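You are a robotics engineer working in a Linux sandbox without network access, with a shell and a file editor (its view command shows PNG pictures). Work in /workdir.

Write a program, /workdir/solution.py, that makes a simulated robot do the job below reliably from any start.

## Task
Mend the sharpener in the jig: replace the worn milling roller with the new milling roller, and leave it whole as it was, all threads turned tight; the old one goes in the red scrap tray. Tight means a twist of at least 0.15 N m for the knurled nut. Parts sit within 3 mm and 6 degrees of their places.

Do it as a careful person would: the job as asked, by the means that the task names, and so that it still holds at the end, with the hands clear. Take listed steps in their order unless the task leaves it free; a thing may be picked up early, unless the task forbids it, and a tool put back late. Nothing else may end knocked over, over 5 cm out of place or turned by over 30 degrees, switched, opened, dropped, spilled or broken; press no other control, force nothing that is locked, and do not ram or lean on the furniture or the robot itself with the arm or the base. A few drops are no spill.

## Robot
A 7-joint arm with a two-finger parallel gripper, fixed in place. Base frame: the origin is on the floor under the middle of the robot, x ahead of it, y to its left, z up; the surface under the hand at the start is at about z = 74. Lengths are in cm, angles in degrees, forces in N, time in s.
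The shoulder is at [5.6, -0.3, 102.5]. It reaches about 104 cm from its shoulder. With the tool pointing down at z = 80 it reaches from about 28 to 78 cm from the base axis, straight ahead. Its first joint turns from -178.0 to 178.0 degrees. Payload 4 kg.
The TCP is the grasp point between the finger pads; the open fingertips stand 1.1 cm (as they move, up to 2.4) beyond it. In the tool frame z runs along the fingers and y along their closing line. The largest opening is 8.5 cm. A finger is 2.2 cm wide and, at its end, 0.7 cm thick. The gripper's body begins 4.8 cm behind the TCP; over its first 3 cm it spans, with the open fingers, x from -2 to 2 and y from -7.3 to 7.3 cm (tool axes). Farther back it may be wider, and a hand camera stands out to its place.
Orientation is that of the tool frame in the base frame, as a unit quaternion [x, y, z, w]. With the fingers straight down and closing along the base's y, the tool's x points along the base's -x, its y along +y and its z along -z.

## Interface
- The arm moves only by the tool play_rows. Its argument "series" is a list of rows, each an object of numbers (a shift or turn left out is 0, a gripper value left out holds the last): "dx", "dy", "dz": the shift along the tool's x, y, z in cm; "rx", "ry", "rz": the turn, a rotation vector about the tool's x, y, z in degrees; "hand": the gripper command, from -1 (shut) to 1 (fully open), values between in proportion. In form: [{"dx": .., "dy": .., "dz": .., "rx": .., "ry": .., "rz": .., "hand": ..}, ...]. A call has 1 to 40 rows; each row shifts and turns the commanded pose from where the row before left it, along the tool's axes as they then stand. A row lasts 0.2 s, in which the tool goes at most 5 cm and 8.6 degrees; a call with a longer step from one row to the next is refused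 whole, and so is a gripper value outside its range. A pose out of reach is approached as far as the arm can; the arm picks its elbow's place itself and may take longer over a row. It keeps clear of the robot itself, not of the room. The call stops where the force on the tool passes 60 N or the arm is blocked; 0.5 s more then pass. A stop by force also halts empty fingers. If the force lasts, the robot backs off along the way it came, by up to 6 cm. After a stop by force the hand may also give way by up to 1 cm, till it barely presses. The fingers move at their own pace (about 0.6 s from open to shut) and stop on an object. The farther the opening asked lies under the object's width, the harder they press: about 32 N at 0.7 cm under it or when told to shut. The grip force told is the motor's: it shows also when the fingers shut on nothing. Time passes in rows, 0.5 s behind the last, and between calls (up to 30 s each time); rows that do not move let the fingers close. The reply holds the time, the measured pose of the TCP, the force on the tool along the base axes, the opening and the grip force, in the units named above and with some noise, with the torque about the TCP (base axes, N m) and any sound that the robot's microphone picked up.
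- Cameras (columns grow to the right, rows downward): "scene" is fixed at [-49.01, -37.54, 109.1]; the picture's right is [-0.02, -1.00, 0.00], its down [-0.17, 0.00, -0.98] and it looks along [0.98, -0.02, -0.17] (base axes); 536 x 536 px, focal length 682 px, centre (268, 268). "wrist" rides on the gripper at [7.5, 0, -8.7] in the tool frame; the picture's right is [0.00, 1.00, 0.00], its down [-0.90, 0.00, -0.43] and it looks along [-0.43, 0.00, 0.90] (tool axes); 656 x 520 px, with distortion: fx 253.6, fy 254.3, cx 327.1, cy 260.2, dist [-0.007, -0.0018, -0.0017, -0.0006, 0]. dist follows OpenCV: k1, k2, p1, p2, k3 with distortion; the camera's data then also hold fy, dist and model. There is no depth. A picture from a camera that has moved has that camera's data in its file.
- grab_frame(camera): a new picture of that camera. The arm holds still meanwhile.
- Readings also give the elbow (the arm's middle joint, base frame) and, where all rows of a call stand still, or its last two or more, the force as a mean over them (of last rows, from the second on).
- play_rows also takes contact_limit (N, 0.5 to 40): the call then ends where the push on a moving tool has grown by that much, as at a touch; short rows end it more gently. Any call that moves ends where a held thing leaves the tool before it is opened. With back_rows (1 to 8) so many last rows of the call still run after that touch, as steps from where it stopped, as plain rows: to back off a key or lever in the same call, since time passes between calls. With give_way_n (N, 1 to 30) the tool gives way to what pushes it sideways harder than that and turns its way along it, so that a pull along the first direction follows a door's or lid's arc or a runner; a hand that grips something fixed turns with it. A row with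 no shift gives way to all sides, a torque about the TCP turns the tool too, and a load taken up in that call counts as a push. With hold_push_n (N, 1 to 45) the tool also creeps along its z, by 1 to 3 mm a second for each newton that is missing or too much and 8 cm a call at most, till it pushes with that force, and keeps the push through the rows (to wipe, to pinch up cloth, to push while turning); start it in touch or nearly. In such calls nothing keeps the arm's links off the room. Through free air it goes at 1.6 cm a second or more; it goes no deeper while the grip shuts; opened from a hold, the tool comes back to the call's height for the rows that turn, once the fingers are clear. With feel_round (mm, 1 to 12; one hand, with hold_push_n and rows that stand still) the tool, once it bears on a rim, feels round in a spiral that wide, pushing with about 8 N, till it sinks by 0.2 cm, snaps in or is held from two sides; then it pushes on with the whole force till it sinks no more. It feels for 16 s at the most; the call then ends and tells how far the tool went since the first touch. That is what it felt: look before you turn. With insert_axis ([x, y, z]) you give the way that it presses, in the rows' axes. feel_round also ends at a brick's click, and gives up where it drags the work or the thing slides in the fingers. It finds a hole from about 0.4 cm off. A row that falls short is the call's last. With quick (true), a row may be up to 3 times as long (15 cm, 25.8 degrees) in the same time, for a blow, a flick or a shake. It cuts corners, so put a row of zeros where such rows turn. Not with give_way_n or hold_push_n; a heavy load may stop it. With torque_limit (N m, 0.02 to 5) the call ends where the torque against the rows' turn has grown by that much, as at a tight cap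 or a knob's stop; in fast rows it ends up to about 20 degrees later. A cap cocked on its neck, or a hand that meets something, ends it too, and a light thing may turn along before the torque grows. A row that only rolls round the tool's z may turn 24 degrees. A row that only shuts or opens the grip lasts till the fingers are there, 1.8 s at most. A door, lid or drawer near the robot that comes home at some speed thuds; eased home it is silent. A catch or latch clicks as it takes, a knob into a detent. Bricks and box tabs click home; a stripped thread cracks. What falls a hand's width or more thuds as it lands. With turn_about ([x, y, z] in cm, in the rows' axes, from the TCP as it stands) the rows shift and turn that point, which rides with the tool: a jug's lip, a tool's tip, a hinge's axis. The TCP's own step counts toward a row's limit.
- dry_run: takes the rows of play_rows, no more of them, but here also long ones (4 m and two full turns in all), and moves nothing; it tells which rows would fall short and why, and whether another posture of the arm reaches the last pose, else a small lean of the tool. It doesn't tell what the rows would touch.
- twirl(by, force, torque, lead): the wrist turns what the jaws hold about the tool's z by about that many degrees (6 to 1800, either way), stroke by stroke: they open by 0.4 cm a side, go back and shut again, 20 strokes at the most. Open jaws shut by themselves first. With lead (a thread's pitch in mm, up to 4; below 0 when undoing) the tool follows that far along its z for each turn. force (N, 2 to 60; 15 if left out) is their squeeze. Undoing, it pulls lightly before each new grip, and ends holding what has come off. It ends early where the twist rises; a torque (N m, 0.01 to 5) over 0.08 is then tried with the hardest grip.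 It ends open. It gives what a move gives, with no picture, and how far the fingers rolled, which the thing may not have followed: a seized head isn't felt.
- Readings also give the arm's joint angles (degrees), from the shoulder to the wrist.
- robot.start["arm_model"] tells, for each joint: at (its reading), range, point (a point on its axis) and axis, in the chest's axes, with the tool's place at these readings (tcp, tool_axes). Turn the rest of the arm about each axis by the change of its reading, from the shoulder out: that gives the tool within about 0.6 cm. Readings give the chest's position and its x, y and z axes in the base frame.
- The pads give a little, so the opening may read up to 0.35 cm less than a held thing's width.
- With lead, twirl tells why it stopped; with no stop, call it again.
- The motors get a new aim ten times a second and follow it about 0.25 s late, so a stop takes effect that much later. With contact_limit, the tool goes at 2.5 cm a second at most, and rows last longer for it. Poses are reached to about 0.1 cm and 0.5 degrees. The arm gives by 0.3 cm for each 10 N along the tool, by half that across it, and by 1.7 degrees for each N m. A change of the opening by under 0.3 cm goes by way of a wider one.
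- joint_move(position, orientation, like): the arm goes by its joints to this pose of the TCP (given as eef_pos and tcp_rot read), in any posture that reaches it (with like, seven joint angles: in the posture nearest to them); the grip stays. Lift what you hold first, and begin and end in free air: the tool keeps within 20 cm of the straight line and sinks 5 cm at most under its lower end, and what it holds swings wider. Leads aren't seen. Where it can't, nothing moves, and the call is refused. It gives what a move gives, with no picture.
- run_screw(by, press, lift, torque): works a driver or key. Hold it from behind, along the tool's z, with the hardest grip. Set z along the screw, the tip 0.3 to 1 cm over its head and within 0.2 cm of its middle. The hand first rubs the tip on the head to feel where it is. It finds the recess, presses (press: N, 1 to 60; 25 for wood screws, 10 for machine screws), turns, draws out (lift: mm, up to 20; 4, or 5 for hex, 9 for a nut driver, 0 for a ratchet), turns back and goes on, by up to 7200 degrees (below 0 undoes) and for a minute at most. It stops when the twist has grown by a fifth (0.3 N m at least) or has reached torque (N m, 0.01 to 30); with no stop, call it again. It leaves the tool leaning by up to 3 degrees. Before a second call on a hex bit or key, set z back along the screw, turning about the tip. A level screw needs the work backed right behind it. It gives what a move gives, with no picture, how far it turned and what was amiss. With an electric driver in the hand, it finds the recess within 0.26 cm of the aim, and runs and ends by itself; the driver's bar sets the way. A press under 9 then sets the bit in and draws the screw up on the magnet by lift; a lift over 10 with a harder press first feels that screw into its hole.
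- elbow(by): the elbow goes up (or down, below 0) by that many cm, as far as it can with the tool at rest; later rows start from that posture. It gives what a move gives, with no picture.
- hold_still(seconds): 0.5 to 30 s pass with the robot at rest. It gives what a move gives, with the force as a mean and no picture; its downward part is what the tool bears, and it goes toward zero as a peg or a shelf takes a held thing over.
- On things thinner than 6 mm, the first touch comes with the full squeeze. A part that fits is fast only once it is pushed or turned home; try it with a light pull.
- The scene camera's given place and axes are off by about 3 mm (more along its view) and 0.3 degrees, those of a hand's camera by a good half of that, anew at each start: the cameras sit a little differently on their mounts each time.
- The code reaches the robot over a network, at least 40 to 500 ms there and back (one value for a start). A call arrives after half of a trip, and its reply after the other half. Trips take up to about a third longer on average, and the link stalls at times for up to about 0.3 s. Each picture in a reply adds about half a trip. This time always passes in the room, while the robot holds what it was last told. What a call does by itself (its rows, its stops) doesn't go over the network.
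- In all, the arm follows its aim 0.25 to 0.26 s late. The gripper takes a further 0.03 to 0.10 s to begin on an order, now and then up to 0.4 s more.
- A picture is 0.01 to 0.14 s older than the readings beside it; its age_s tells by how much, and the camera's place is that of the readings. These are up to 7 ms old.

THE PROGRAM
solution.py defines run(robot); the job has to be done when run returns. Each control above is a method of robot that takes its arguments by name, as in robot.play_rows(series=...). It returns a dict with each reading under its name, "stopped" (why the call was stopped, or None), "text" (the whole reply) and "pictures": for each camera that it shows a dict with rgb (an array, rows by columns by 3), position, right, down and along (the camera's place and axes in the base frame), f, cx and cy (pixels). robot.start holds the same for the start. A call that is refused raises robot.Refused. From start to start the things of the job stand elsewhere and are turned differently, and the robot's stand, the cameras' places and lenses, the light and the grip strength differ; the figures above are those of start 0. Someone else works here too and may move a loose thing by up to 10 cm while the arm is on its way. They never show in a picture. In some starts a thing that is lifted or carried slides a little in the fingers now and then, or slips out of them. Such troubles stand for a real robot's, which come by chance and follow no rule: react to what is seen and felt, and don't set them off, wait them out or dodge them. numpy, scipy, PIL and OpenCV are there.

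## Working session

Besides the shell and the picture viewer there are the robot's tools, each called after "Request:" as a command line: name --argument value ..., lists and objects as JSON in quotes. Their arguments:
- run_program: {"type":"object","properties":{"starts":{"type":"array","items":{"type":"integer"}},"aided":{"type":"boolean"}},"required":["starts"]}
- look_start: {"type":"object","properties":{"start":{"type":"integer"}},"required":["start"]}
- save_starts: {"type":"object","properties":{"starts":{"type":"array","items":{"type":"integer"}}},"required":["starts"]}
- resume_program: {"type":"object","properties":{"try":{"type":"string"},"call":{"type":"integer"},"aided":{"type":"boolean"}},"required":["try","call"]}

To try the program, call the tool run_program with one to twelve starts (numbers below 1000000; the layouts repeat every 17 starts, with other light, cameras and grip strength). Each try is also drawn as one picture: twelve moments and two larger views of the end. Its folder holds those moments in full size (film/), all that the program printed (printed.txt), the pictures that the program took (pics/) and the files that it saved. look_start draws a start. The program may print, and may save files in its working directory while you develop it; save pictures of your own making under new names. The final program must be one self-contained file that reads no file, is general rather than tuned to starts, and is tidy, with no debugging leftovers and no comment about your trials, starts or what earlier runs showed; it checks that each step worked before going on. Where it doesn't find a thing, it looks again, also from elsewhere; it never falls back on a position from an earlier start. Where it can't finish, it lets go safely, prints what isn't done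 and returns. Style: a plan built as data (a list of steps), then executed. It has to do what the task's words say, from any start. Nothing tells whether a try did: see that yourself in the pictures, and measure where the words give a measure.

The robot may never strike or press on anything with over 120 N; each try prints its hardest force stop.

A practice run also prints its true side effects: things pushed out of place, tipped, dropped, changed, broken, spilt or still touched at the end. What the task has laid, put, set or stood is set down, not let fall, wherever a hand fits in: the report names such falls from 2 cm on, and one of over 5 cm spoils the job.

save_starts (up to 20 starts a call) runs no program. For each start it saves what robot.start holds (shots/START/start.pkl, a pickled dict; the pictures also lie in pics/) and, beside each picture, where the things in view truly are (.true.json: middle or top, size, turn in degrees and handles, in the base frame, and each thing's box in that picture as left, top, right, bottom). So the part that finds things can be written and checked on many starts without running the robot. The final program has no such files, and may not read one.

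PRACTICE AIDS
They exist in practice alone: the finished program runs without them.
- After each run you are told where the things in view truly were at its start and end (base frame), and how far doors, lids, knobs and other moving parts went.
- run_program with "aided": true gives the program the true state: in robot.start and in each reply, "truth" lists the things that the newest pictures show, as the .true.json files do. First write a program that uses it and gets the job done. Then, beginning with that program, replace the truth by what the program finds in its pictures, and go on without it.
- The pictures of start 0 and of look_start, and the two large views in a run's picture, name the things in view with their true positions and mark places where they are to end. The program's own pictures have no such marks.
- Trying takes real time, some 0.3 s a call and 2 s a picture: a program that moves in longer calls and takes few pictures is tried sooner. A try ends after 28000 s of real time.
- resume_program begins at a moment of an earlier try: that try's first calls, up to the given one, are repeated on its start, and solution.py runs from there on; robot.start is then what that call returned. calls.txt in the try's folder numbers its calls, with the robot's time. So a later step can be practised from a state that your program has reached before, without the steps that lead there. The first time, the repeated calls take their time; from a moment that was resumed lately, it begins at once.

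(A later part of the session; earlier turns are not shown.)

View /tmp/a.png

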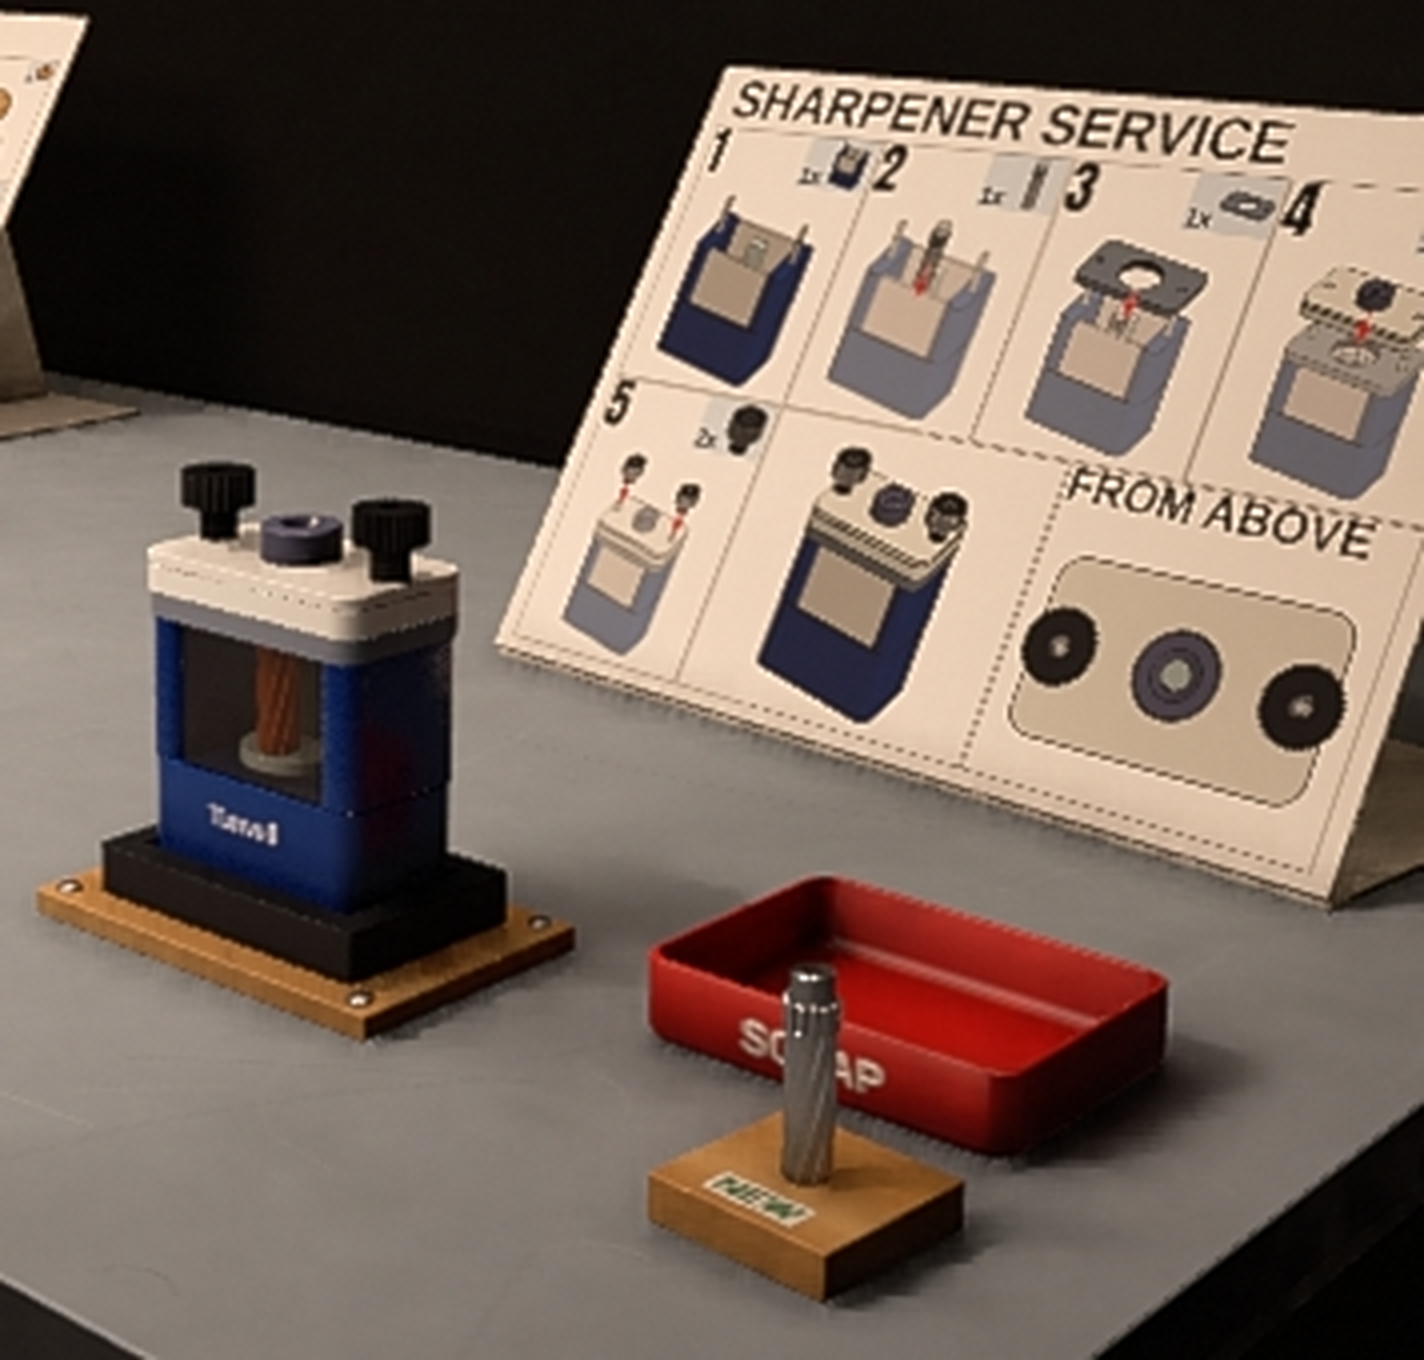

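View /tmp/m_wrist0.png

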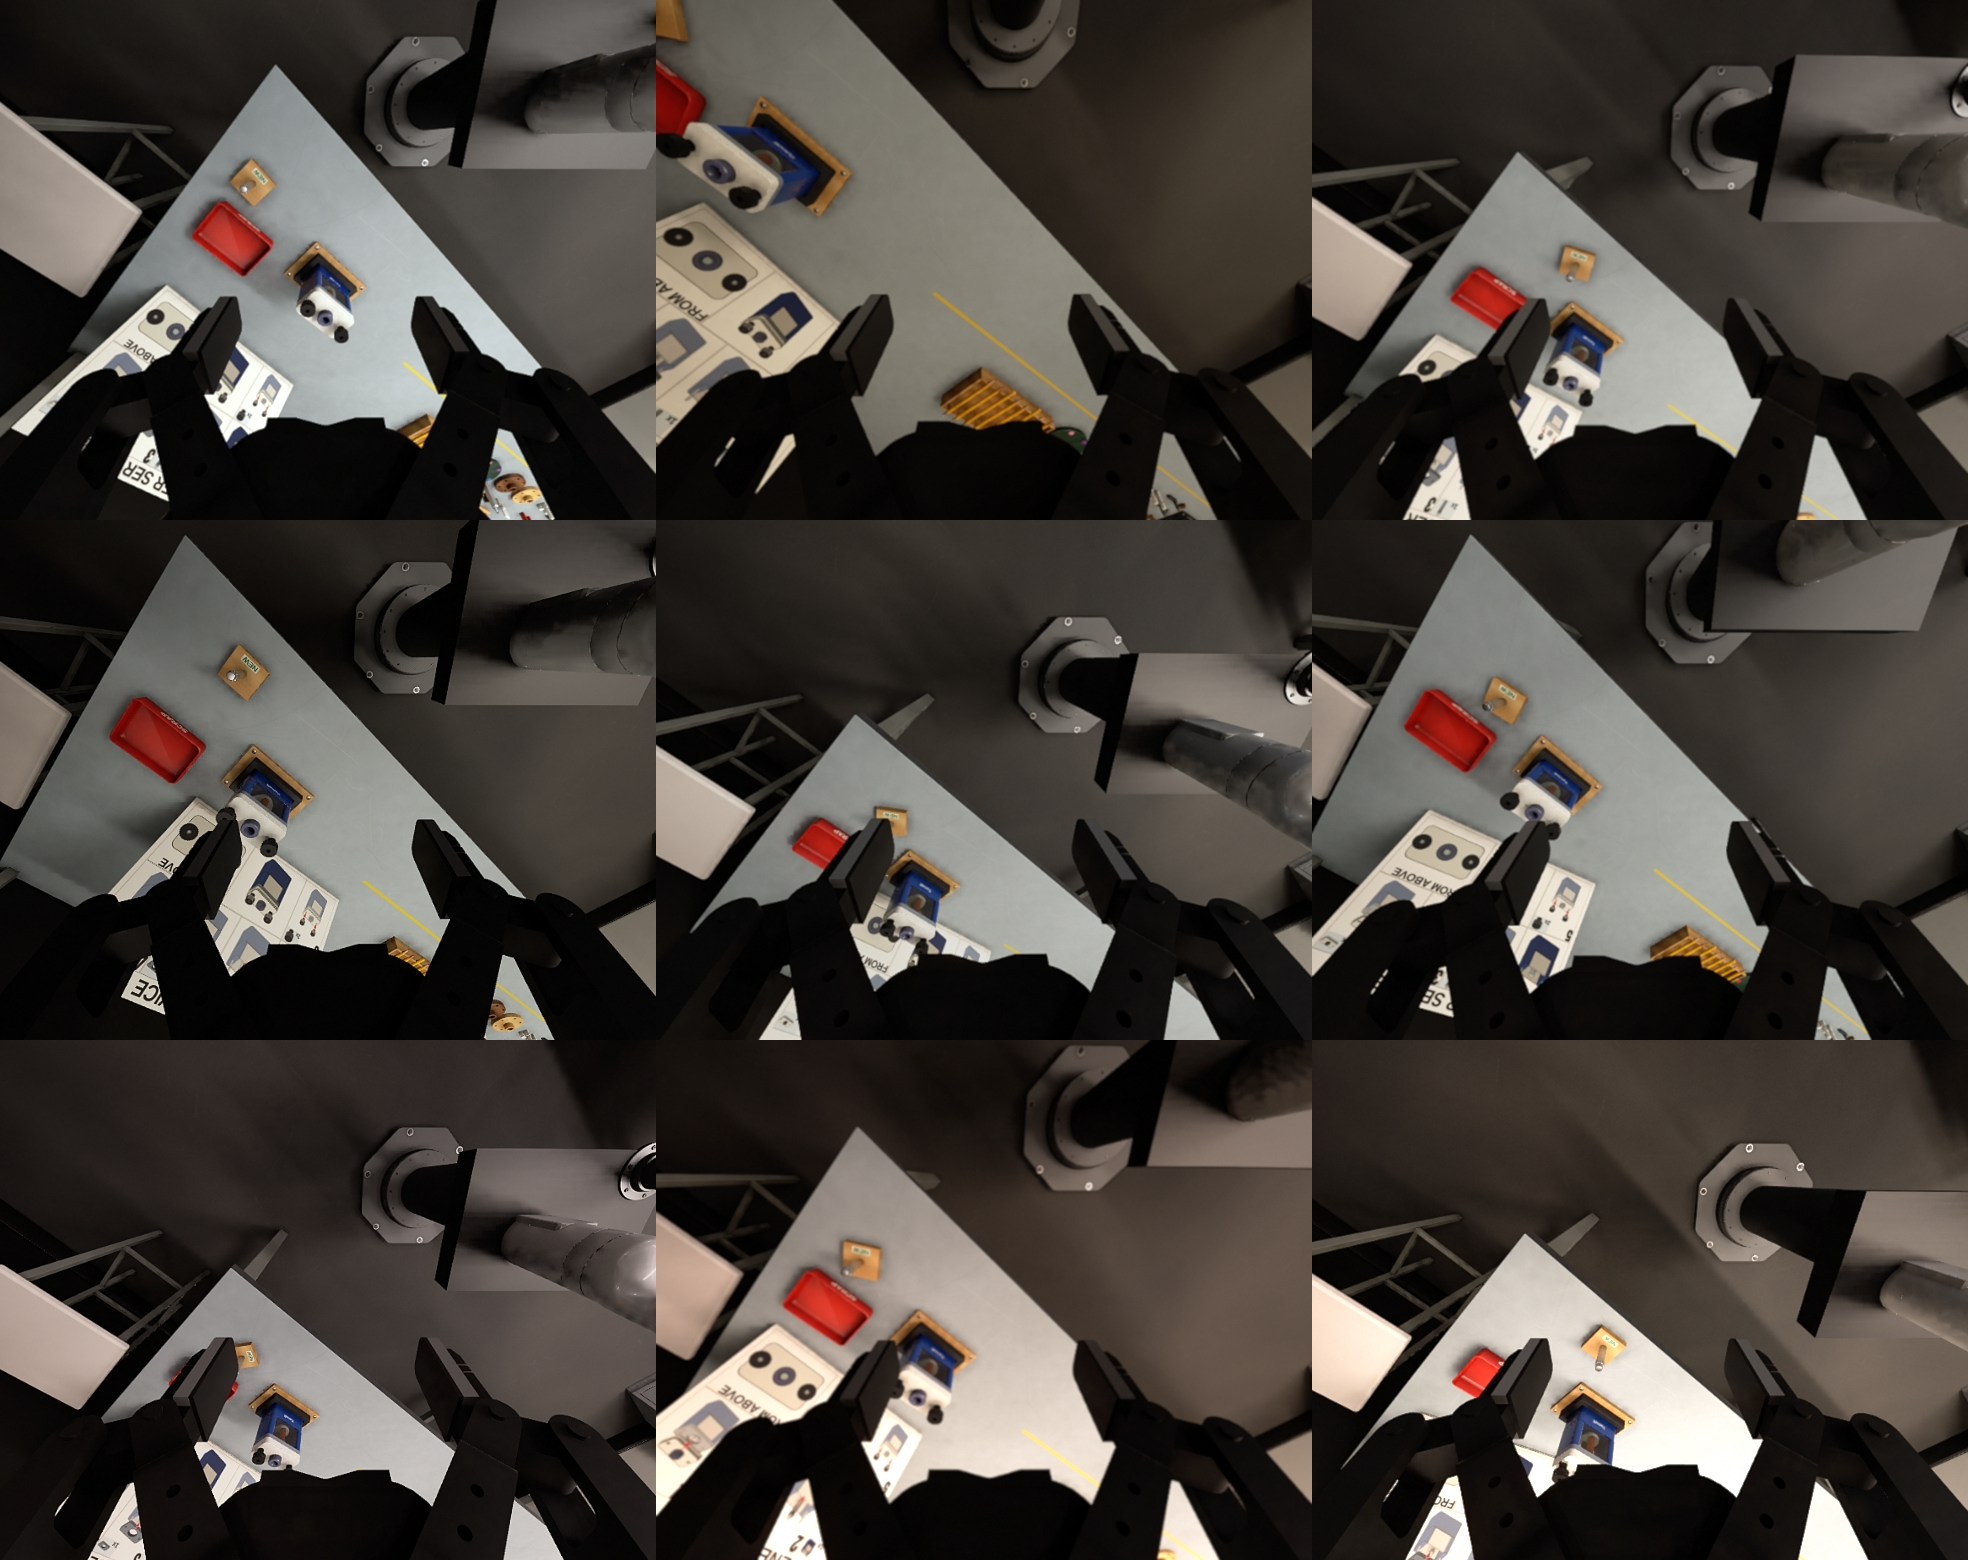

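View /tmp/m_scene0.png

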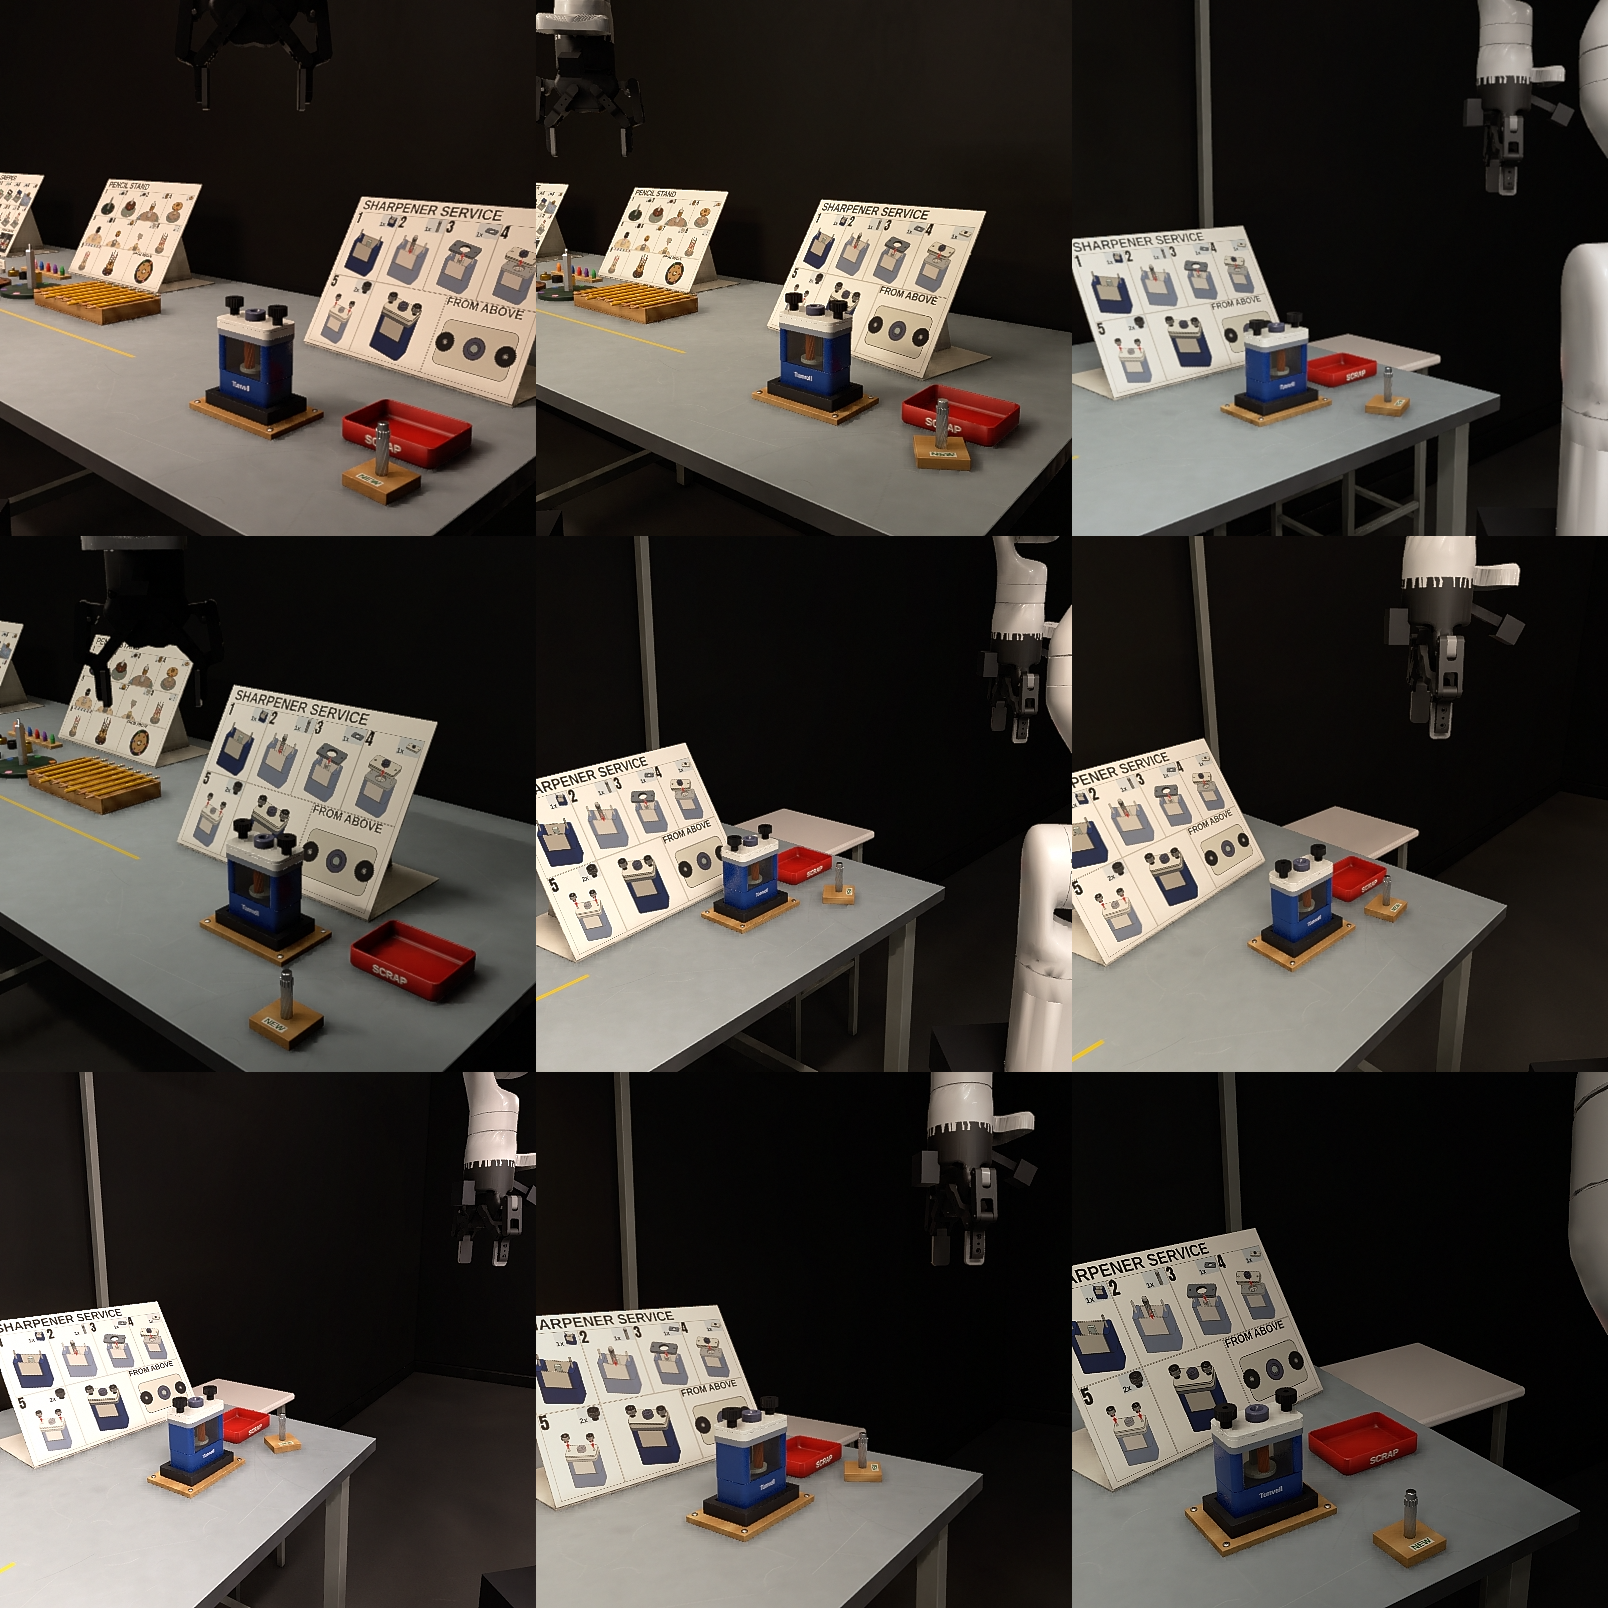

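```bash
mkdir -p /workdir/dev && cd /workdir && cat > dev/lib0.py <<'EOF'
import numpy as np, cv2, time, pickle
from scipy.spatial.transform import Rotation as Rot
def down(yaw, tilt=0.0):
    """tool x points along base heading yaw; tilt about tool y"""
    c,s=np.cos(np.radians(yaw)),np.sin(np.radians(yaw))
    R=np.array([[c,s,0],[s,-c,0],[0,0,-1.]])
    return R@Rot.from_rotvec([0,np.radians(tilt),0]).as_matrix()
class Arm:
    def __init__(s,robot):
        s.r=robot; s.last=robot.start; s.n=0; s.shots=[]
    @property
    def p(s): return np.array(s.last['eef_pos'],float)
    @property
    def R(s): return Rot.from_quat(s.last['tcp_rot']).as_matrix()
    def call(s,name,show=True,**k):
        o=getattr(s.r,name)(**k); s.n+=1
        if 'eef_pos' in o: s.last=o
        if show:
            kk={a:b for a,b in k.items() if a!='series'}
            print(s.n,name,kk,'|',' '.join(l for l in o['text'].split('\n') if not l.startswith(('chest','elbow'))), list(o.get('pictures',{})))
        return o
    def rows(s,p,R=None,step=4.0,turn=8.0,hand=None):
        p0,R0=s.p,s.R
        R=R0 if R is None else R
        rv=Rot.from_matrix(R0.T@R).as_rotvec()
        d=np.array(p,float)-p0
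        n=int(max(1,np.ceil(np.linalg.norm(d)/step),np.ceil(np.degrees(np.linalg.norm(rv))/turn)))
        out=[]
        for i in range(n):
            Ri=R0@Rot.from_rotvec(rv*i/n).as_matrix()
            t=Ri.T@d/n; w=np.degrees(rv)/n
            row=dict(dx=t[0],dy=t[1],dz=t[2],rx=w[0],ry=w[1],rz=w[2])
            row={k:float(v) for k,v in row.items()}
            if hand is not None: row['hand']=float(hand)
            out.append(row)
        return out
    def move(s,p,R=None,step=4.0,turn=8.0,hand=None,**k):
        rows=s.rows(p,R,step,turn,hand)
        for i in range(0,len(rows),40):
            o=s.call('play_rows',series=rows[i:i+40],**k)
        print('    err',np.round(s.p-p,3), None if R is None else np.round(np.degrees(Rot.from_matrix(R.T@s.R).as_rotvec()),2))
        return o
    def grip(s,w):
        return s.call('play_rows',series=[dict(hand=float(np.clip(w/4.25-1,-1,1)))])
    def look(s,tag='',cam='wrist'):
        o=s.r.grab_frame(camera=cam); s.n+=1
        pic=o['pictures'][cam]
        s.shots.append(dict(tag=tag,cam=cam,pic=pic,p=s.p,R=s.R,truth=o.get('truth'),text=o['text'],width=s.last['width']))
        print(s.n,'look',tag,cam)
        return o
    def save(s): pickle.dump(s.shots,open('shots.pkl','wb'))
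def truth(o,name): return [t for t in o['truth'] if t['name']==name]
EOF
cat dev/lib0.py - > solution.py <<'EOF'
def run(robot):
    a=Arm(robot)
    print(robot.start['truth'])
    c=np.array(truth(robot.start,'sharpener top')[0]['centre'])
    h=np.array(truth(robot.start,'new milling roller')[0]['centre'])
    for yaw,z in ((135,100),(135,93),(225,93),(45,93)):
        a.move([c[0],c[1],z],down(yaw))
        o=a.look(f'top{yaw}_{z}')
        if yaw==225: a.move([c[0],c[1],z],down(135))
    print(o['text'], o.keys())
    a.move([c[0],c[1],100],down(135))
    f=np.array([-.707,.707,0])
    a.move(c+f*9+[0,0,8],down(135,0))
    a.look('front')
    a.move(c+f*8+[0,0,-1],down(135,-25))
    a.look('front2')
    a.move(c+f*9+[0,0,8],down(135,0))
    a.move([h[0],h[1],95],down(135))
    a.move([h[0],h[1],84],down(135))
    a.look('new')
    a.move([h[0],h[1],105],down(135))
    a.look('all')
    a.save()
EOF
```

```text
(no output)
```

Request:
run_program --starts '[0]' --aided true

```text
start 0: the program ran to its end; ended at 23 s after 20 calls; force stops 0; side effects: none; picture: runs/002_start0/film.png
truly, at the start (base frame, cm): new milling roller middle [18.8, -51.5, 78.3], turned -140.0 degrees; ring gear middle [39.6, -38.2, 85.3], turned -135.0 degrees; sharpener top middle [39.6, -38.2, 87.0], turned -135.0 degrees; knurled nut middle [42.4, -35.3, 88.3], turned -135.0 degrees; knurled nut middle [36.8, -41.0, 88.3], turned -135.0 degrees; worn milling roller middle [38.8, -37.4, 83.6], turned -135.0 degrees; red scrap tray top [29.7, -56.6, 74.4], turned -135.0 degrees; sharpener body middle [39.6, -38.2, 81.5], turned -135.0 degrees; roller holder middle [18.8, -51.5, 75.6], turned -140.0 degrees
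truly, at the end (base frame, cm): new milling roller middle [18.8, -51.5, 78.3], turned -140.0 degrees; ring gear middle [39.6, -38.2, 85.3], turned -135.0 degrees; sharpener top middle [39.6, -38.2, 87.0], turned -135.0 degrees; knurled nut middle [42.4, -35.3, 88.3], turned -135.0 degrees; knurled nut middle [36.8, -41.0, 88.3], turned -135.0 degrees; worn milling roller middle [38.8, -37.4, 83.6], turned -135.0 degrees; red scrap tray top [29.7, -56.6, 74.4], turned -135.0 degrees; roller holder middle [18.8, -51.5, 75.6], turned -140.0 degrees; scrap tray middle [29.7, -56.6, 75.4], turned -135.0 degrees; sharpener body middle [39.6, -38.2, 81.5], turned -135.0 degrees
-38.31, 100.08] tcp_rot: [0.381, 0.925, -0.001, 0.001] force: [0.1, 0.1, -1.2] torque: [-0.02, 0.03, 0.02] width: 8.53 grasp_force: 0.1 joint angles: [-9.8, 55.2, 93.9, 77.7, -56.5, 100.0, -133.0] joints allow a turn about the tool's z of: [50.0, -350.0] []
    err [ 0.06 -0.11  0.08] [ 0.06 -0.15 -0.23]
11 play_rows {} | time_s: 15.0 eef_pos: [33.37, -31.75, 94.94] tcp_rot: [0.382, 0.924, -0.001, 0.005] force: [0.1, -0.1, 0.1] torque: [0.02, 0.01, 0.0] width: 8.53 grasp_force: 0.1 joint angles: [0.4, 54.4, 98.7, 102.1, -54.0, 89.8, -120.5] joints allow a turn about the tool's z of: [60.0, -350.0] []
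    err [ 0.133  0.087 -0.06 ] [-0.11 -0.57 -0.08]
12 look front wrist
13 play_rows {} | time_s: 16.5 eef_pos: [33.74, -32.35, 85.92] tcp_rot: [0.374, 0.903, -0.079, 0.194] force: [0.9, 0.1, 0.2] torque: [-0.04, 0.0, -0.02] width: 8.53 grasp_force: 0.0 joint angles: [3.1, 53.1, 90.4, 132.4, -87.4, 64.0, -90.3] joints allow a turn about the tool's z of: [80.0, -260.0] []
    err [-0.204  0.194 -0.08 ] [-0.14  0.81  0.03]
14 look front2 wrist
15 play_rows {} | time_s: 18.0 eef_pos: [33.11, -31.9, 95.03] tcp_rot: [0.384, 0.924, -0.003, 0.003] force: [0.6, -0.2, -0.2] torque: [0.03, -0.03, -0.04] width: 8.53 grasp_force: 0.1 joint angles: [0.5, 51.7, 95.8, 102.0, -51.7, 86.7, -122.6] joints allow a turn about the tool's z of: [60.0, -350.0] []
    err [-0.127 -0.063  0.03 ] [ 0.19 -0.45  0.13]
16 play_rows {} | time_s: 19.9 eef_pos: [19.08, -51.49, 94.83] tcp_rot: [0.383, 0.924, 0.003, 0.001] force: [0.3, 0.4, 0.0] torque: [0.01, 0.03, -0.04] width: 8.53 grasp_force: 0.0 joint angles: [-39.7, 54.9, 81.9, 78.2, -54.2, 90.7, -109.5] joints allow a turn about the tool's z of: [70.0, -360.0] []
    err [ 0.28  0.01 -0.17] [-0.36  0.03  0.03]
17 play_rows {} | time_s: 21.2 eef_pos: [18.58, -51.42, 84.11] tcp_rot: [0.383, 0.924, -0.002, -0.002] force: [-0.1, 0.2, -0.2] torque: [-0.04, 0.08, 0.04] width: 8.53 grasp_force: 0.0 joint angles: [-39.6, 62.6, 76.8, 87.4, -61.4, 79.3, -103.9] joints allow a turn about the tool's z of: [70.0, -360.0] []
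    err [-0.22  0.08  0.11] [0.3  0.12 0.03]
18 look new wrist
19 play_rows {} | time_s: 23.2 eef_pos: [18.63, -51.58, 105.06] tcp_rot: [0.383, 0.924, 0.0, 0.001] force: [0.8, 0.2, 0.8] torque: [-0.01, -0.01, 0.01] width: 8.53 grasp_force: 0.1 joint angles: [-42.7, 48.8, 84.7, 65.1, -50.2, 102.5, -114.7] joints allow a turn about the tool's z of: [60.0, -320.0] []
    err [-0.17 -0.08  0.06] [-0.04 -0.11  0.03]
20 look all wrist
```

```bash
cd /workdir/runs/002_start0; ls -R | head -50; cat printed.txt | cut -c1-700; cat calls.txt
```

```text
.:
calls.txt
film
film.png
pics
printed.txt
shots.pkl
solution.py

./film:
00_0s.png
01_0s.png
02_6s.png
03_6s.png
04_12s.png
05_12s.png
06_18s.png
07_18s.png
08_23s.png
09_23s.png
10_23s.png
11_23s.png

./pics:
000_scene.json
000_scene.png
000_wrist.json
000_wrist.png
002_wrist.json
002_wrist.png
004_wrist.json
004_wrist.png
007_wrist.json
007_wrist.png
011_wrist.json
011_wrist.png
014_wrist.json
014_wrist.png
016_wrist.json
016_wrist.png
021_wrist.json
021_wrist.png
024_wrist.json
024_wrist.png
[{'name': 'new milling roller', 'centre': [18.8, -51.5, 78.3], 'size': [1.4, 1.4, 5.8], 'yaw': -140.0, 'tilt': 0, 'foot_top_z': [75.4, 81.2]}, {'name': 'ring gear', 'centre': [39.6, -38.2, 85.3], 'size': [9.8, 5.8, 0.8], 'yaw': -135.0, 'tilt': 0, 'foot_top_z': [84.9, 85.7]}, {'name': 'sharpener top', 'centre': [39.6, -38.2, 87.0], 'size': [9.8, 5.8, 2.6], 'yaw': -135.0, 'tilt': 0, 'foot_top_z': [85.7, 88.3]}, {'name': 'knurled nut', 'centre': [42.4, -35.3, 88.3], 'size': [2.6, 2.5, 2.4], 'yaw': -135.0, 'tilt': 0, 'foot_top_z': [87.1, 89.5]}, {'name': 'knurled nut', 'centre': [36.8, -41.0, 88.3], 'size': [2.6, 2.5, 2.4], 'yaw': -135.0, 'tilt': 0, 'foot_top_z': [87.1, 89.5]}, {'name': 'worn mi
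1 play_rows {} | time_s: 2.2 eef_pos: [39.74, -38.13, 100.02] tcp_rot: [0.384, 0.924, -0.001, 0.0] force: [-0.2, 0.4, 0.7] torque: [0.01, 0.0, -0.02] width: 8.53 grasp_force: 0.2 joint angles: [-29.8, 31.0, 32.0, 76.8, -16.2, 76.7, -163.4] joints allow a turn about the tool's z of: [40.0, -360.0] []
    err [0.14 0.07 0.02] [ 0.11 -0.04  0.13]
2 look top135_100 wrist
3 play_rows {} | time_s: 3.3 eef_pos: [39.45, -38.33, 93.21] tcp_rot: [0.383, 0.924, -0.001, 0.0] force: [-0.9, -0.7, 0.8] torque: [0.06, 0.02, 0.01] width: 8.53 grasp_force: 0.0 joint angles: [-31.2, 34.2, 29.4, 84.4, -17.5, 65.9, -161.6] joints allow a turn about the tool's z of: [50.0, -360.0] []
    err [-0.15 -0.13  0.21] [ 0.11 -0.04  0.03]
4 look top135_93 wrist
5 play_rows {} | time_s: 6.3 eef_pos: [39.57, -38.13, 92.79] tcp_rot: [-0.384, 0.923, 0.001, 0.002] force: [-0.3, -0.1, 0.2] torque: [-0.01, 0.0, 0.0] width: 8.53 grasp_force: 0.0 joint angles: [-44.8, 32.7, 6.6, 84.2, -4.2, 63.4, -82.5] joints allow a turn about the tool's z of: [140.0, -310.0] []
    err [-0.03  0.07 -0.21] [-0.02 -0.26 -0.18]
6 look top225_93 wrist
7 play_rows {} | time_s: 9.3 eef_pos: [39.59, -38.14, 92.94] tcp_rot: [0.384, 0.923, -0.002, 0.0] force: [0.2, -0.3, -0.3] torque: [0.06, 0.03, 0.0] width: 8.53 grasp_force: 0.0 joint angles: [-30.6, 34.4, 29.7, 84.8, -17.7, 65.5, -161.8] joints allow a turn about the tool's z of: [40.0, -360.0] []
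    err [-0.01  0.06 -0.06] [ 0.21 -0.09  0.18]
8 play_rows {} | time_s: 11.8 eef_pos: [39.57, -38.17, 92.94] tcp_rot: [0.76, 0.65, -0.002, -0.003] force: [-0.5, 0.0, 0.0] torque: [0.0, 0.01, 0.0] width: 8.53 grasp_force: 0.0 joint angles: [-13.0, 79.0, 117.1, 85.1, -79.8, 117.5, -175.6] out of reach, approached as far as the arm can: row 8 (row 8: joint 6, 7 at its end (1 is at the shoulder); short by 0.0 cm and 6.0 degrees) joints allow a turn about the tool's z of: [0.0, -360.0] []
    err [-0.03  0.03 -0.06] [  0.41  -0.08 -36.08]
9 look top45_93 wrist
taken dict_keys(['stopped', 'text', 'taken', 'truth', 'pictures'])
10 play_rows {} | time_s: 13.9 eef_pos: [39.66, -38.31, 100.08] tcp_rot: [0.381, 0.925, -0.001, 0.001] force: [0.1, 0.1, -1.2] torque: [-0.02, 0.03, 0.02] width: 8.53 grasp_force: 0.1 joint angles: [-9.8, 55.2, 93.9, 77.7, -56.5, 100.0, -133.0] joints allow a turn about the tool's z of: [50.0, -350.0] []
    err [ 0.06 -0.11  0.08] [ 0.06 -0.15 -0.23]
11 play_rows {} | time_s: 15.0 eef_pos: [33.37, -31.75, 94.94] tcp_rot: [0.382, 0.924, -0.001, 0.005] force: [0.1, -0.1, 0.1] torque: [0.02, 0.01, 0.0] width: 8.53 grasp_force: 0.1 joint angles: [0.4, 54.4, 98.7, 102.1, -54.0, 89.8, -120.5] joints allow a turn about the tool's z of: [60.0, -350.0] []
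    err [ 0.133  0.087 -0.06 ] [-0.11 -0.57 -0.08]
12 look front wrist
13 play_rows {} | time_s: 16.5 eef_pos: [33.74, -32.35, 85.92] tcp_rot: [0.374, 0.903, -0.079, 0.194] force: [0.9, 0.1, 0.2] torque: [-0.04, 0.0, -0.02] width: 8.53 grasp_force: 0.0 joint angles: [3.1, 53.1, 90.4, 132.4, -87.4, 64.0, -90.3] joints allow a turn about the tool's z of: [80.0, -260.0] []
    err [-0.204  0.194 -0.08 ] [-0.14  0.81  0.03]
14 look front2 wrist
15 play_rows {} | time_s: 18.0 eef_pos: [33.11, -31.9, 95.03] tcp_rot: [0.384, 0.924, -0.003, 0.003] force: [0.6, -0.2, -0.2] torque: [0.03, -0.03, -0.04] width: 8.53 grasp_force: 0.1 joint angles: [0.5, 51.7, 95.8, 102.0, -51.7, 86.7, -122.6] joints allow a turn about the tool's z of: [60.0, -350.0] []
    err [-0.127 -0.063  0.03 ] [ 0.19 -0.45  0.13]
16 play_rows {} | time_s: 19.9 eef_pos: [19.08, -51.49, 94.83] tcp_rot: [0.383, 0.924, 0.003, 0.001] force: [0.3, 0.4, 0.0] torque: [0.01, 0.03, -0.04] width: 8.53 grasp_force: 0.0 joint angles: [-39.7, 54.9, 81.9, 78.2, -54.2, 90.7, -109.5] joints allow a turn about the tool's z of: [70.0, -360.0] []
    err [ 0.28  0.01 -0.17] [-0.36  0.03  0.03]
17 play_rows {} | time_s: 21.2 eef_pos: [18.58, -51.42, 84.11] tcp_rot: [0.383, 0.924, -0.002, -0.002] force: [-0.1, 0.2, -0.2] torque: [-0.04, 0.08, 0.04] width: 8.53 grasp_force: 0.0 joint angles: [-39.6, 62.6, 76.8, 87.4, -61.4, 79.3, -103.9] joints allow a turn about the tool's z of: [70.0, -360.0] []
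    err [-0.22  0.08  0.11] [0.3  0.12 0.03]
18 look new wrist
19 play_rows {} | time_s: 23.2 eef_pos: [18.63, -51.58, 105.06] tcp_rot: [0.383, 0.924, 0.0, 0.001] force: [0.8, 0.2, 0.8] torque: [-0.01, -0.01, 0.01] width: 8.53 grasp_force: 0.1 joint angles: [-42.7, 48.8, 84.7, 65.1, -50.2, 102.5, -114.7] joints allow a turn about the tool's z of: [60.0, -320.0] []
    err [-0.17 -0.08  0.06] [-0.04 -0.11  0.03]
20 look all wrist
1 2.2 s play_rows
2 2.3 s grab_frame
3 3.3 s play_rows
4 3.3 s grab_frame
5 6.3 s play_rows
6 6.3 s grab_frame
7 9.3 s play_rows
8 11.8 s play_rows
9 11.9 s grab_frame
10 13.9 s play_rows
11 15.0 s play_rows
12 15.1 s grab_frame
13 16.5 s play_rows
14 16.5 s grab_frame
15 18.0 s play_rows
16 19.9 s play_rows
17 21.2 s play_rows
18 21.2 s grab_frame
19 23.2 s play_rows
20 23.2 s grab_frame
```

```bash
cd /workdir; cat > dev/mont.py <<'EOF'
import sys
from PIL import Image, ImageDraw
def mont(files,out,cols=2,crop=None,scale=1.0):
    ims=[Image.open(f).convert('RGB') for f in files]
    if crop: ims=[i.crop(crop) for i in ims]
    ims=[i.resize((int(i.width*scale),int(i.height*scale)),Image.LANCZOS) for i in ims]
    w=max(i.width for i in ims);h=max(i.height for i in ims)
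    M=Image.new('RGB',(w*cols,h*((len(ims)+cols-1)//cols)))
    for k,(i,f) in enumerate(zip(ims,files)):
        ImageDraw.Draw(i).text((3,3),'/'.join(f.split('/')[-3::2]),fill=(255,255,0))
        M.paste(i,(k%cols*w,k//cols*h))
    M.save(out)
if __name__=='__main__':
    import argparse
    a=argparse.ArgumentParser();a.add_argument('f',nargs='+');a.add_argument('-o',default='/tmp/a.png');a.add_argument('-c',type=int,default=2);a.add_argument('-s',type=float,default=1);a.add_argument('-r',default=None)
    a=a.parse_args()
    mont(a.f,a.o,a.c,tuple(map(int,a.r.split(','))) if a.r else None,a.s)
EOF
cd runs/002_start0/pics; python3 /workdir/dev/mont.py 004_wrist.png 007_wrist.png 014_wrist.png 016_wrist.png 021_wrist.png 024_wrist.png -r 130,80,530,420 -s 1.6 -c 3
```

```text
(no output)
```

View /tmp/a.png

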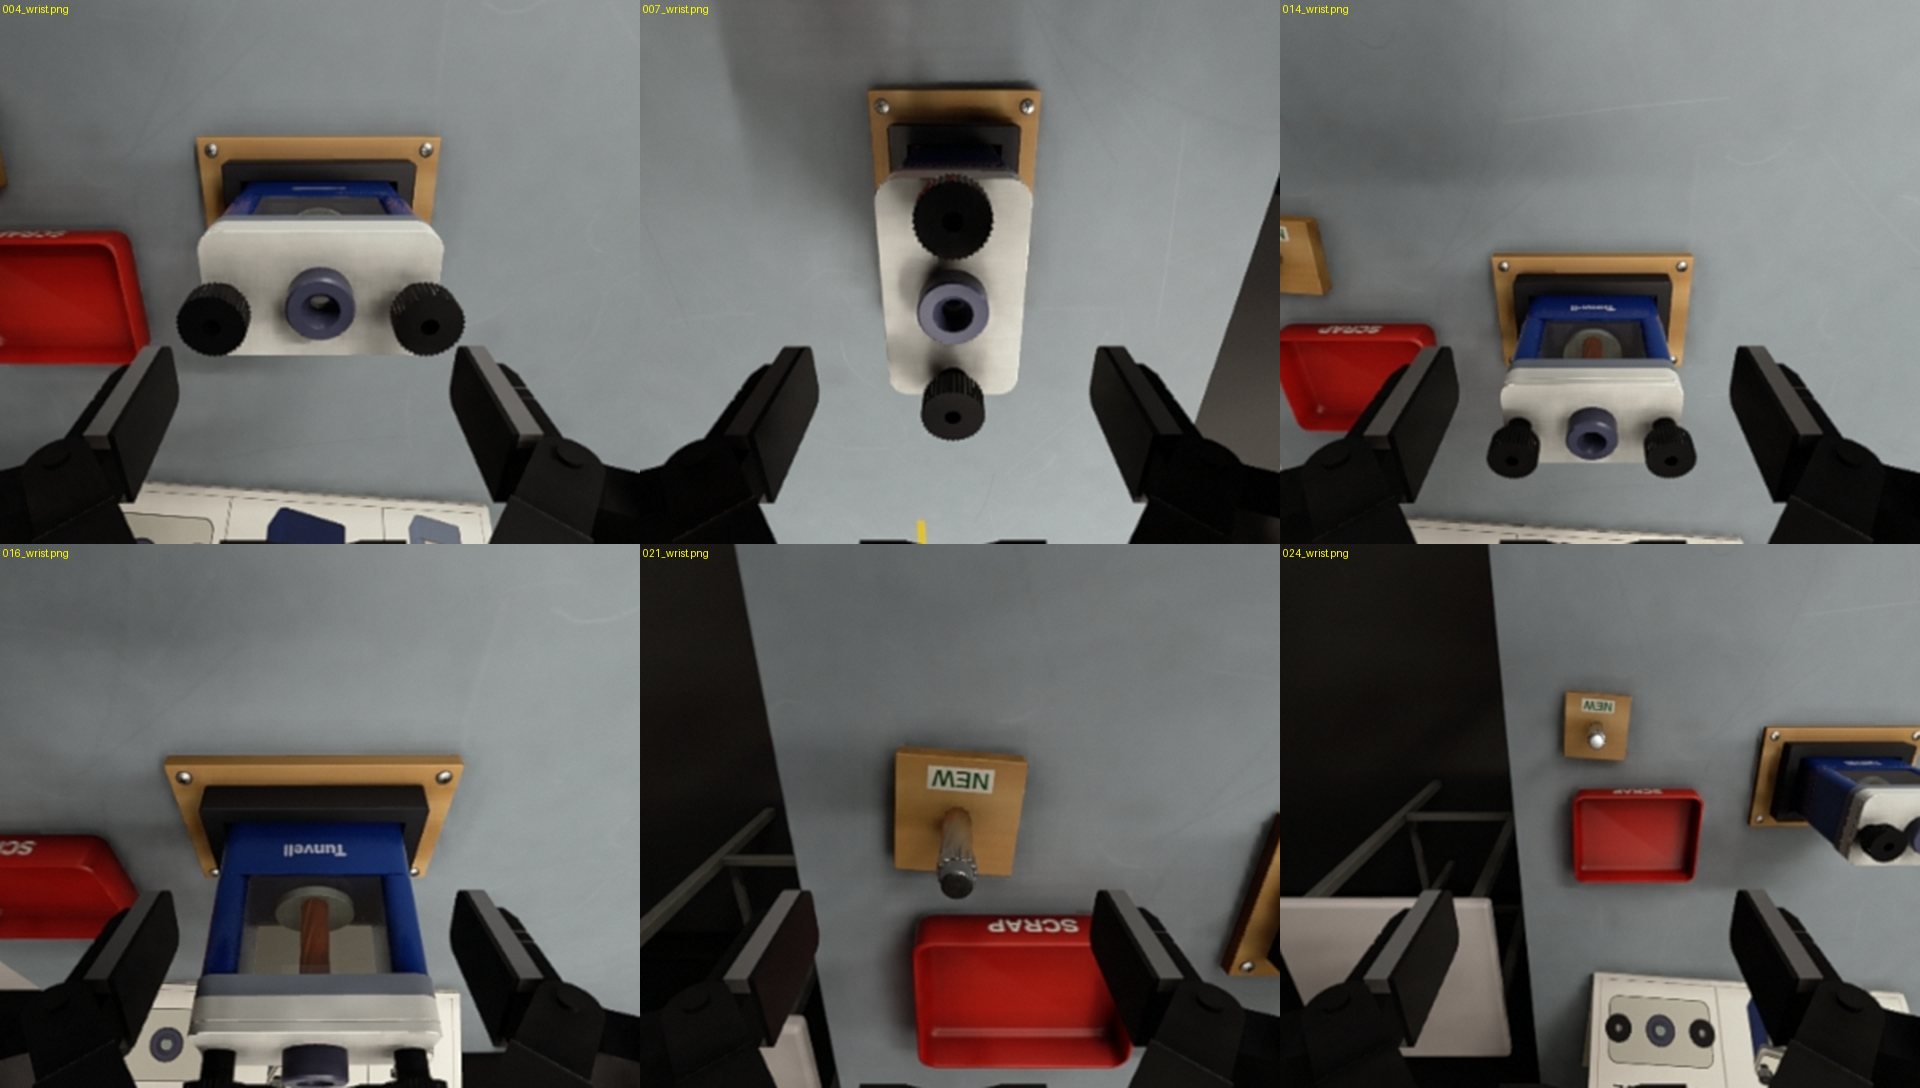

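```bash
cd /workdir && cat > dev/lib0.py <<'EOF'
import numpy as np, cv2, time, pickle
from scipy.spatial.transform import Rotation as Rot
np.set_printoptions(suppress=True,precision=3,linewidth=200)
def down(yaw, tilt=0.0):
    """tool x points along base heading yaw; tilt about tool y"""
    c,s=np.cos(np.radians(yaw)),np.sin(np.radians(yaw))
    R=np.array([[c,s,0],[s,-c,0],[0,0,-1.]])
    return R@Rot.from_rotvec([0,np.radians(tilt),0]).as_matrix()
class Arm:
    def __init__(s,robot):
        s.r=robot; s.last=robot.start; s.n=0; s.shots=[]; s.sync()
    def sync(s): s.cp,s.cR=s.p,s.R
    @property
    def p(s): return np.array(s.last['eef_pos'],float)
    @property
    def R(s): return Rot.from_quat(s.last['tcp_rot']).as_matrix()
    @property
    def yaw(s): return np.degrees(np.arctan2(s.R[1,0],s.R[0,0]))%360
    def call(s,name,show=True,**k):
        o=getattr(s.r,name)(**k); s.n+=1
        if 'eef_pos' in o: s.last=o
        if show:
            kk={a:b for a,b in k.items() if a!='series'}
            print(s.n,name,kk,'|',' '.join(l for l in o['text'].split('\n') if not l.startswith(('chest','elbow','joints allow','tcp_rot'))), 'yaw %.1f'%s.yaw, 'STOP:%s'%o['stopped'] if o['stopped'] else '')
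        if name!='play_rows' and name!='hold_still' or o['stopped'] or 'hold_push_n' in k or 'give_way_n' in k: s.sync()
        return o
    def rows(s,p,R=None,step=4.0,turn=8.0,hand=None):
        p0,R0=s.cp,s.cR
        R=R0 if R is None else R
        rv=Rot.from_matrix(R0.T@R).as_rotvec()
        d=np.array(p,float)-p0
        n=int(max(1,np.ceil(np.linalg.norm(d)/step),np.ceil(np.degrees(np.linalg.norm(rv))/turn)))
        out=[]
        for i in range(n):
            Ri=R0@Rot.from_rotvec(rv*i/n).as_matrix()
            t=Ri.T@d/n; w=np.degrees(rv)/n
            row=dict(dx=t[0],dy=t[1],dz=t[2],rx=w[0],ry=w[1],rz=w[2])
            row={k:float(v) for k,v in row.items()}
            if hand is not None: row['hand']=float(hand)
            out.append(row)
        s.cp,s.cR=np.array(p,float),R
        return out
    def move(s,p,R=None,step=4.0,turn=8.0,w=None,still=0,**k):
        rows=s.rows(p,R,step,turn,None if w is None else np.clip(w/4.25-1,-1,1))+[{'dx':0.0}]*still
        R=s.cR
        for i in range(0,len(rows),40):
            o=s.call('play_rows',series=rows[i:i+40],**k)
        print('    err',np.round(s.p-p,3), np.round(np.degrees(Rot.from_matrix(R.T@s.R).as_rotvec()),2))
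        return o
    def go(s,p,R=None,tol=0.03,**k):
        R=s.cR if R is None else R
        p=np.array(p,float)
        s.move(p,R,**k)
        for i in range(3):
            e=p-s.p; er=Rot.from_matrix(s.R.T@R).as_rotvec()
            if np.linalg.norm(e)<tol and np.degrees(np.linalg.norm(er))<0.3: break
            s.cp,s.cR=s.p,s.R
            s.move(p,R,still=1)
    def up(s,dz,**k): return s.move(s.cp+[0,0,dz],**k)
    def grip(s,w):
        return s.call('play_rows',series=[dict(hand=float(np.clip(w/4.25-1,-1,1)))])
    def look(s,tag='',cam='wrist'):
        o=s.r.grab_frame(camera=cam); s.n+=1
        pic=o['pictures'][cam]
        s.shots.append(dict(tag=tag,cam=cam,pic=pic,p=s.p,R=s.R,truth=o.get('truth'),text=o['text'],width=s.last['width']))
        cv2.imwrite(f'v{s.n:03d}_{tag}.png',pic['rgb'][...,::-1])
        print(s.n,'look',tag,cam)
        return o
    def save(s): pickle.dump(s.shots,open('shots.pkl','wb'))
def truth(o,name): return [t for t in o['truth'] if t['name']==name]
def show(o,name):
    for t in truth(o,name): print('      T',name,t.get('centre'),t['yaw'],t.get('tilt'),t.get('foot_top_z'))
U=np.array([-1,-1,0])/2**.5; F=np.array([-1,1,0])/2**.5
EOF
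cat dev/lib0.py - > solution.py <<'EOF'
def run(robot):
    a=Arm(robot)
    c=np.array(truth(robot.start,'sharpener top')[0]['centre']); c[2]=0
    a.move(c+[0,0,96],down(225))
    a.call('hold_still',seconds=1)
    a.call('hold_still',seconds=1)
    for d in ([.1,0,0],[.1,0,0],[-.1,0,0],[-.1,0,0],[0,.05,0],[0,.05,0],[0,.05,0],[0,-.05,0],[0,-.05,0],[0,0,-.05],[0,0,-.05],[0,0,.05]):
        print(d); a.move(a.cp+d)
    n=c+4*U
    a.go(n+[0,0,94],down(225),w=3.8)
    a.go(n+[0,0,90.7],step=1,contact_limit=5)
    a.look('nut')
    o=a.call('twirl',by=-720,lead=-1,force=15)
    o=a.look('nut2'); show(o,'knurled nut')
    o=a.call('twirl',by=-720,lead=-1,force=15)
    o=a.look('nut3'); show(o,'knurled nut')
    a.look('sc','scene')
    a.save()
EOF
```

```text
(no output)
```

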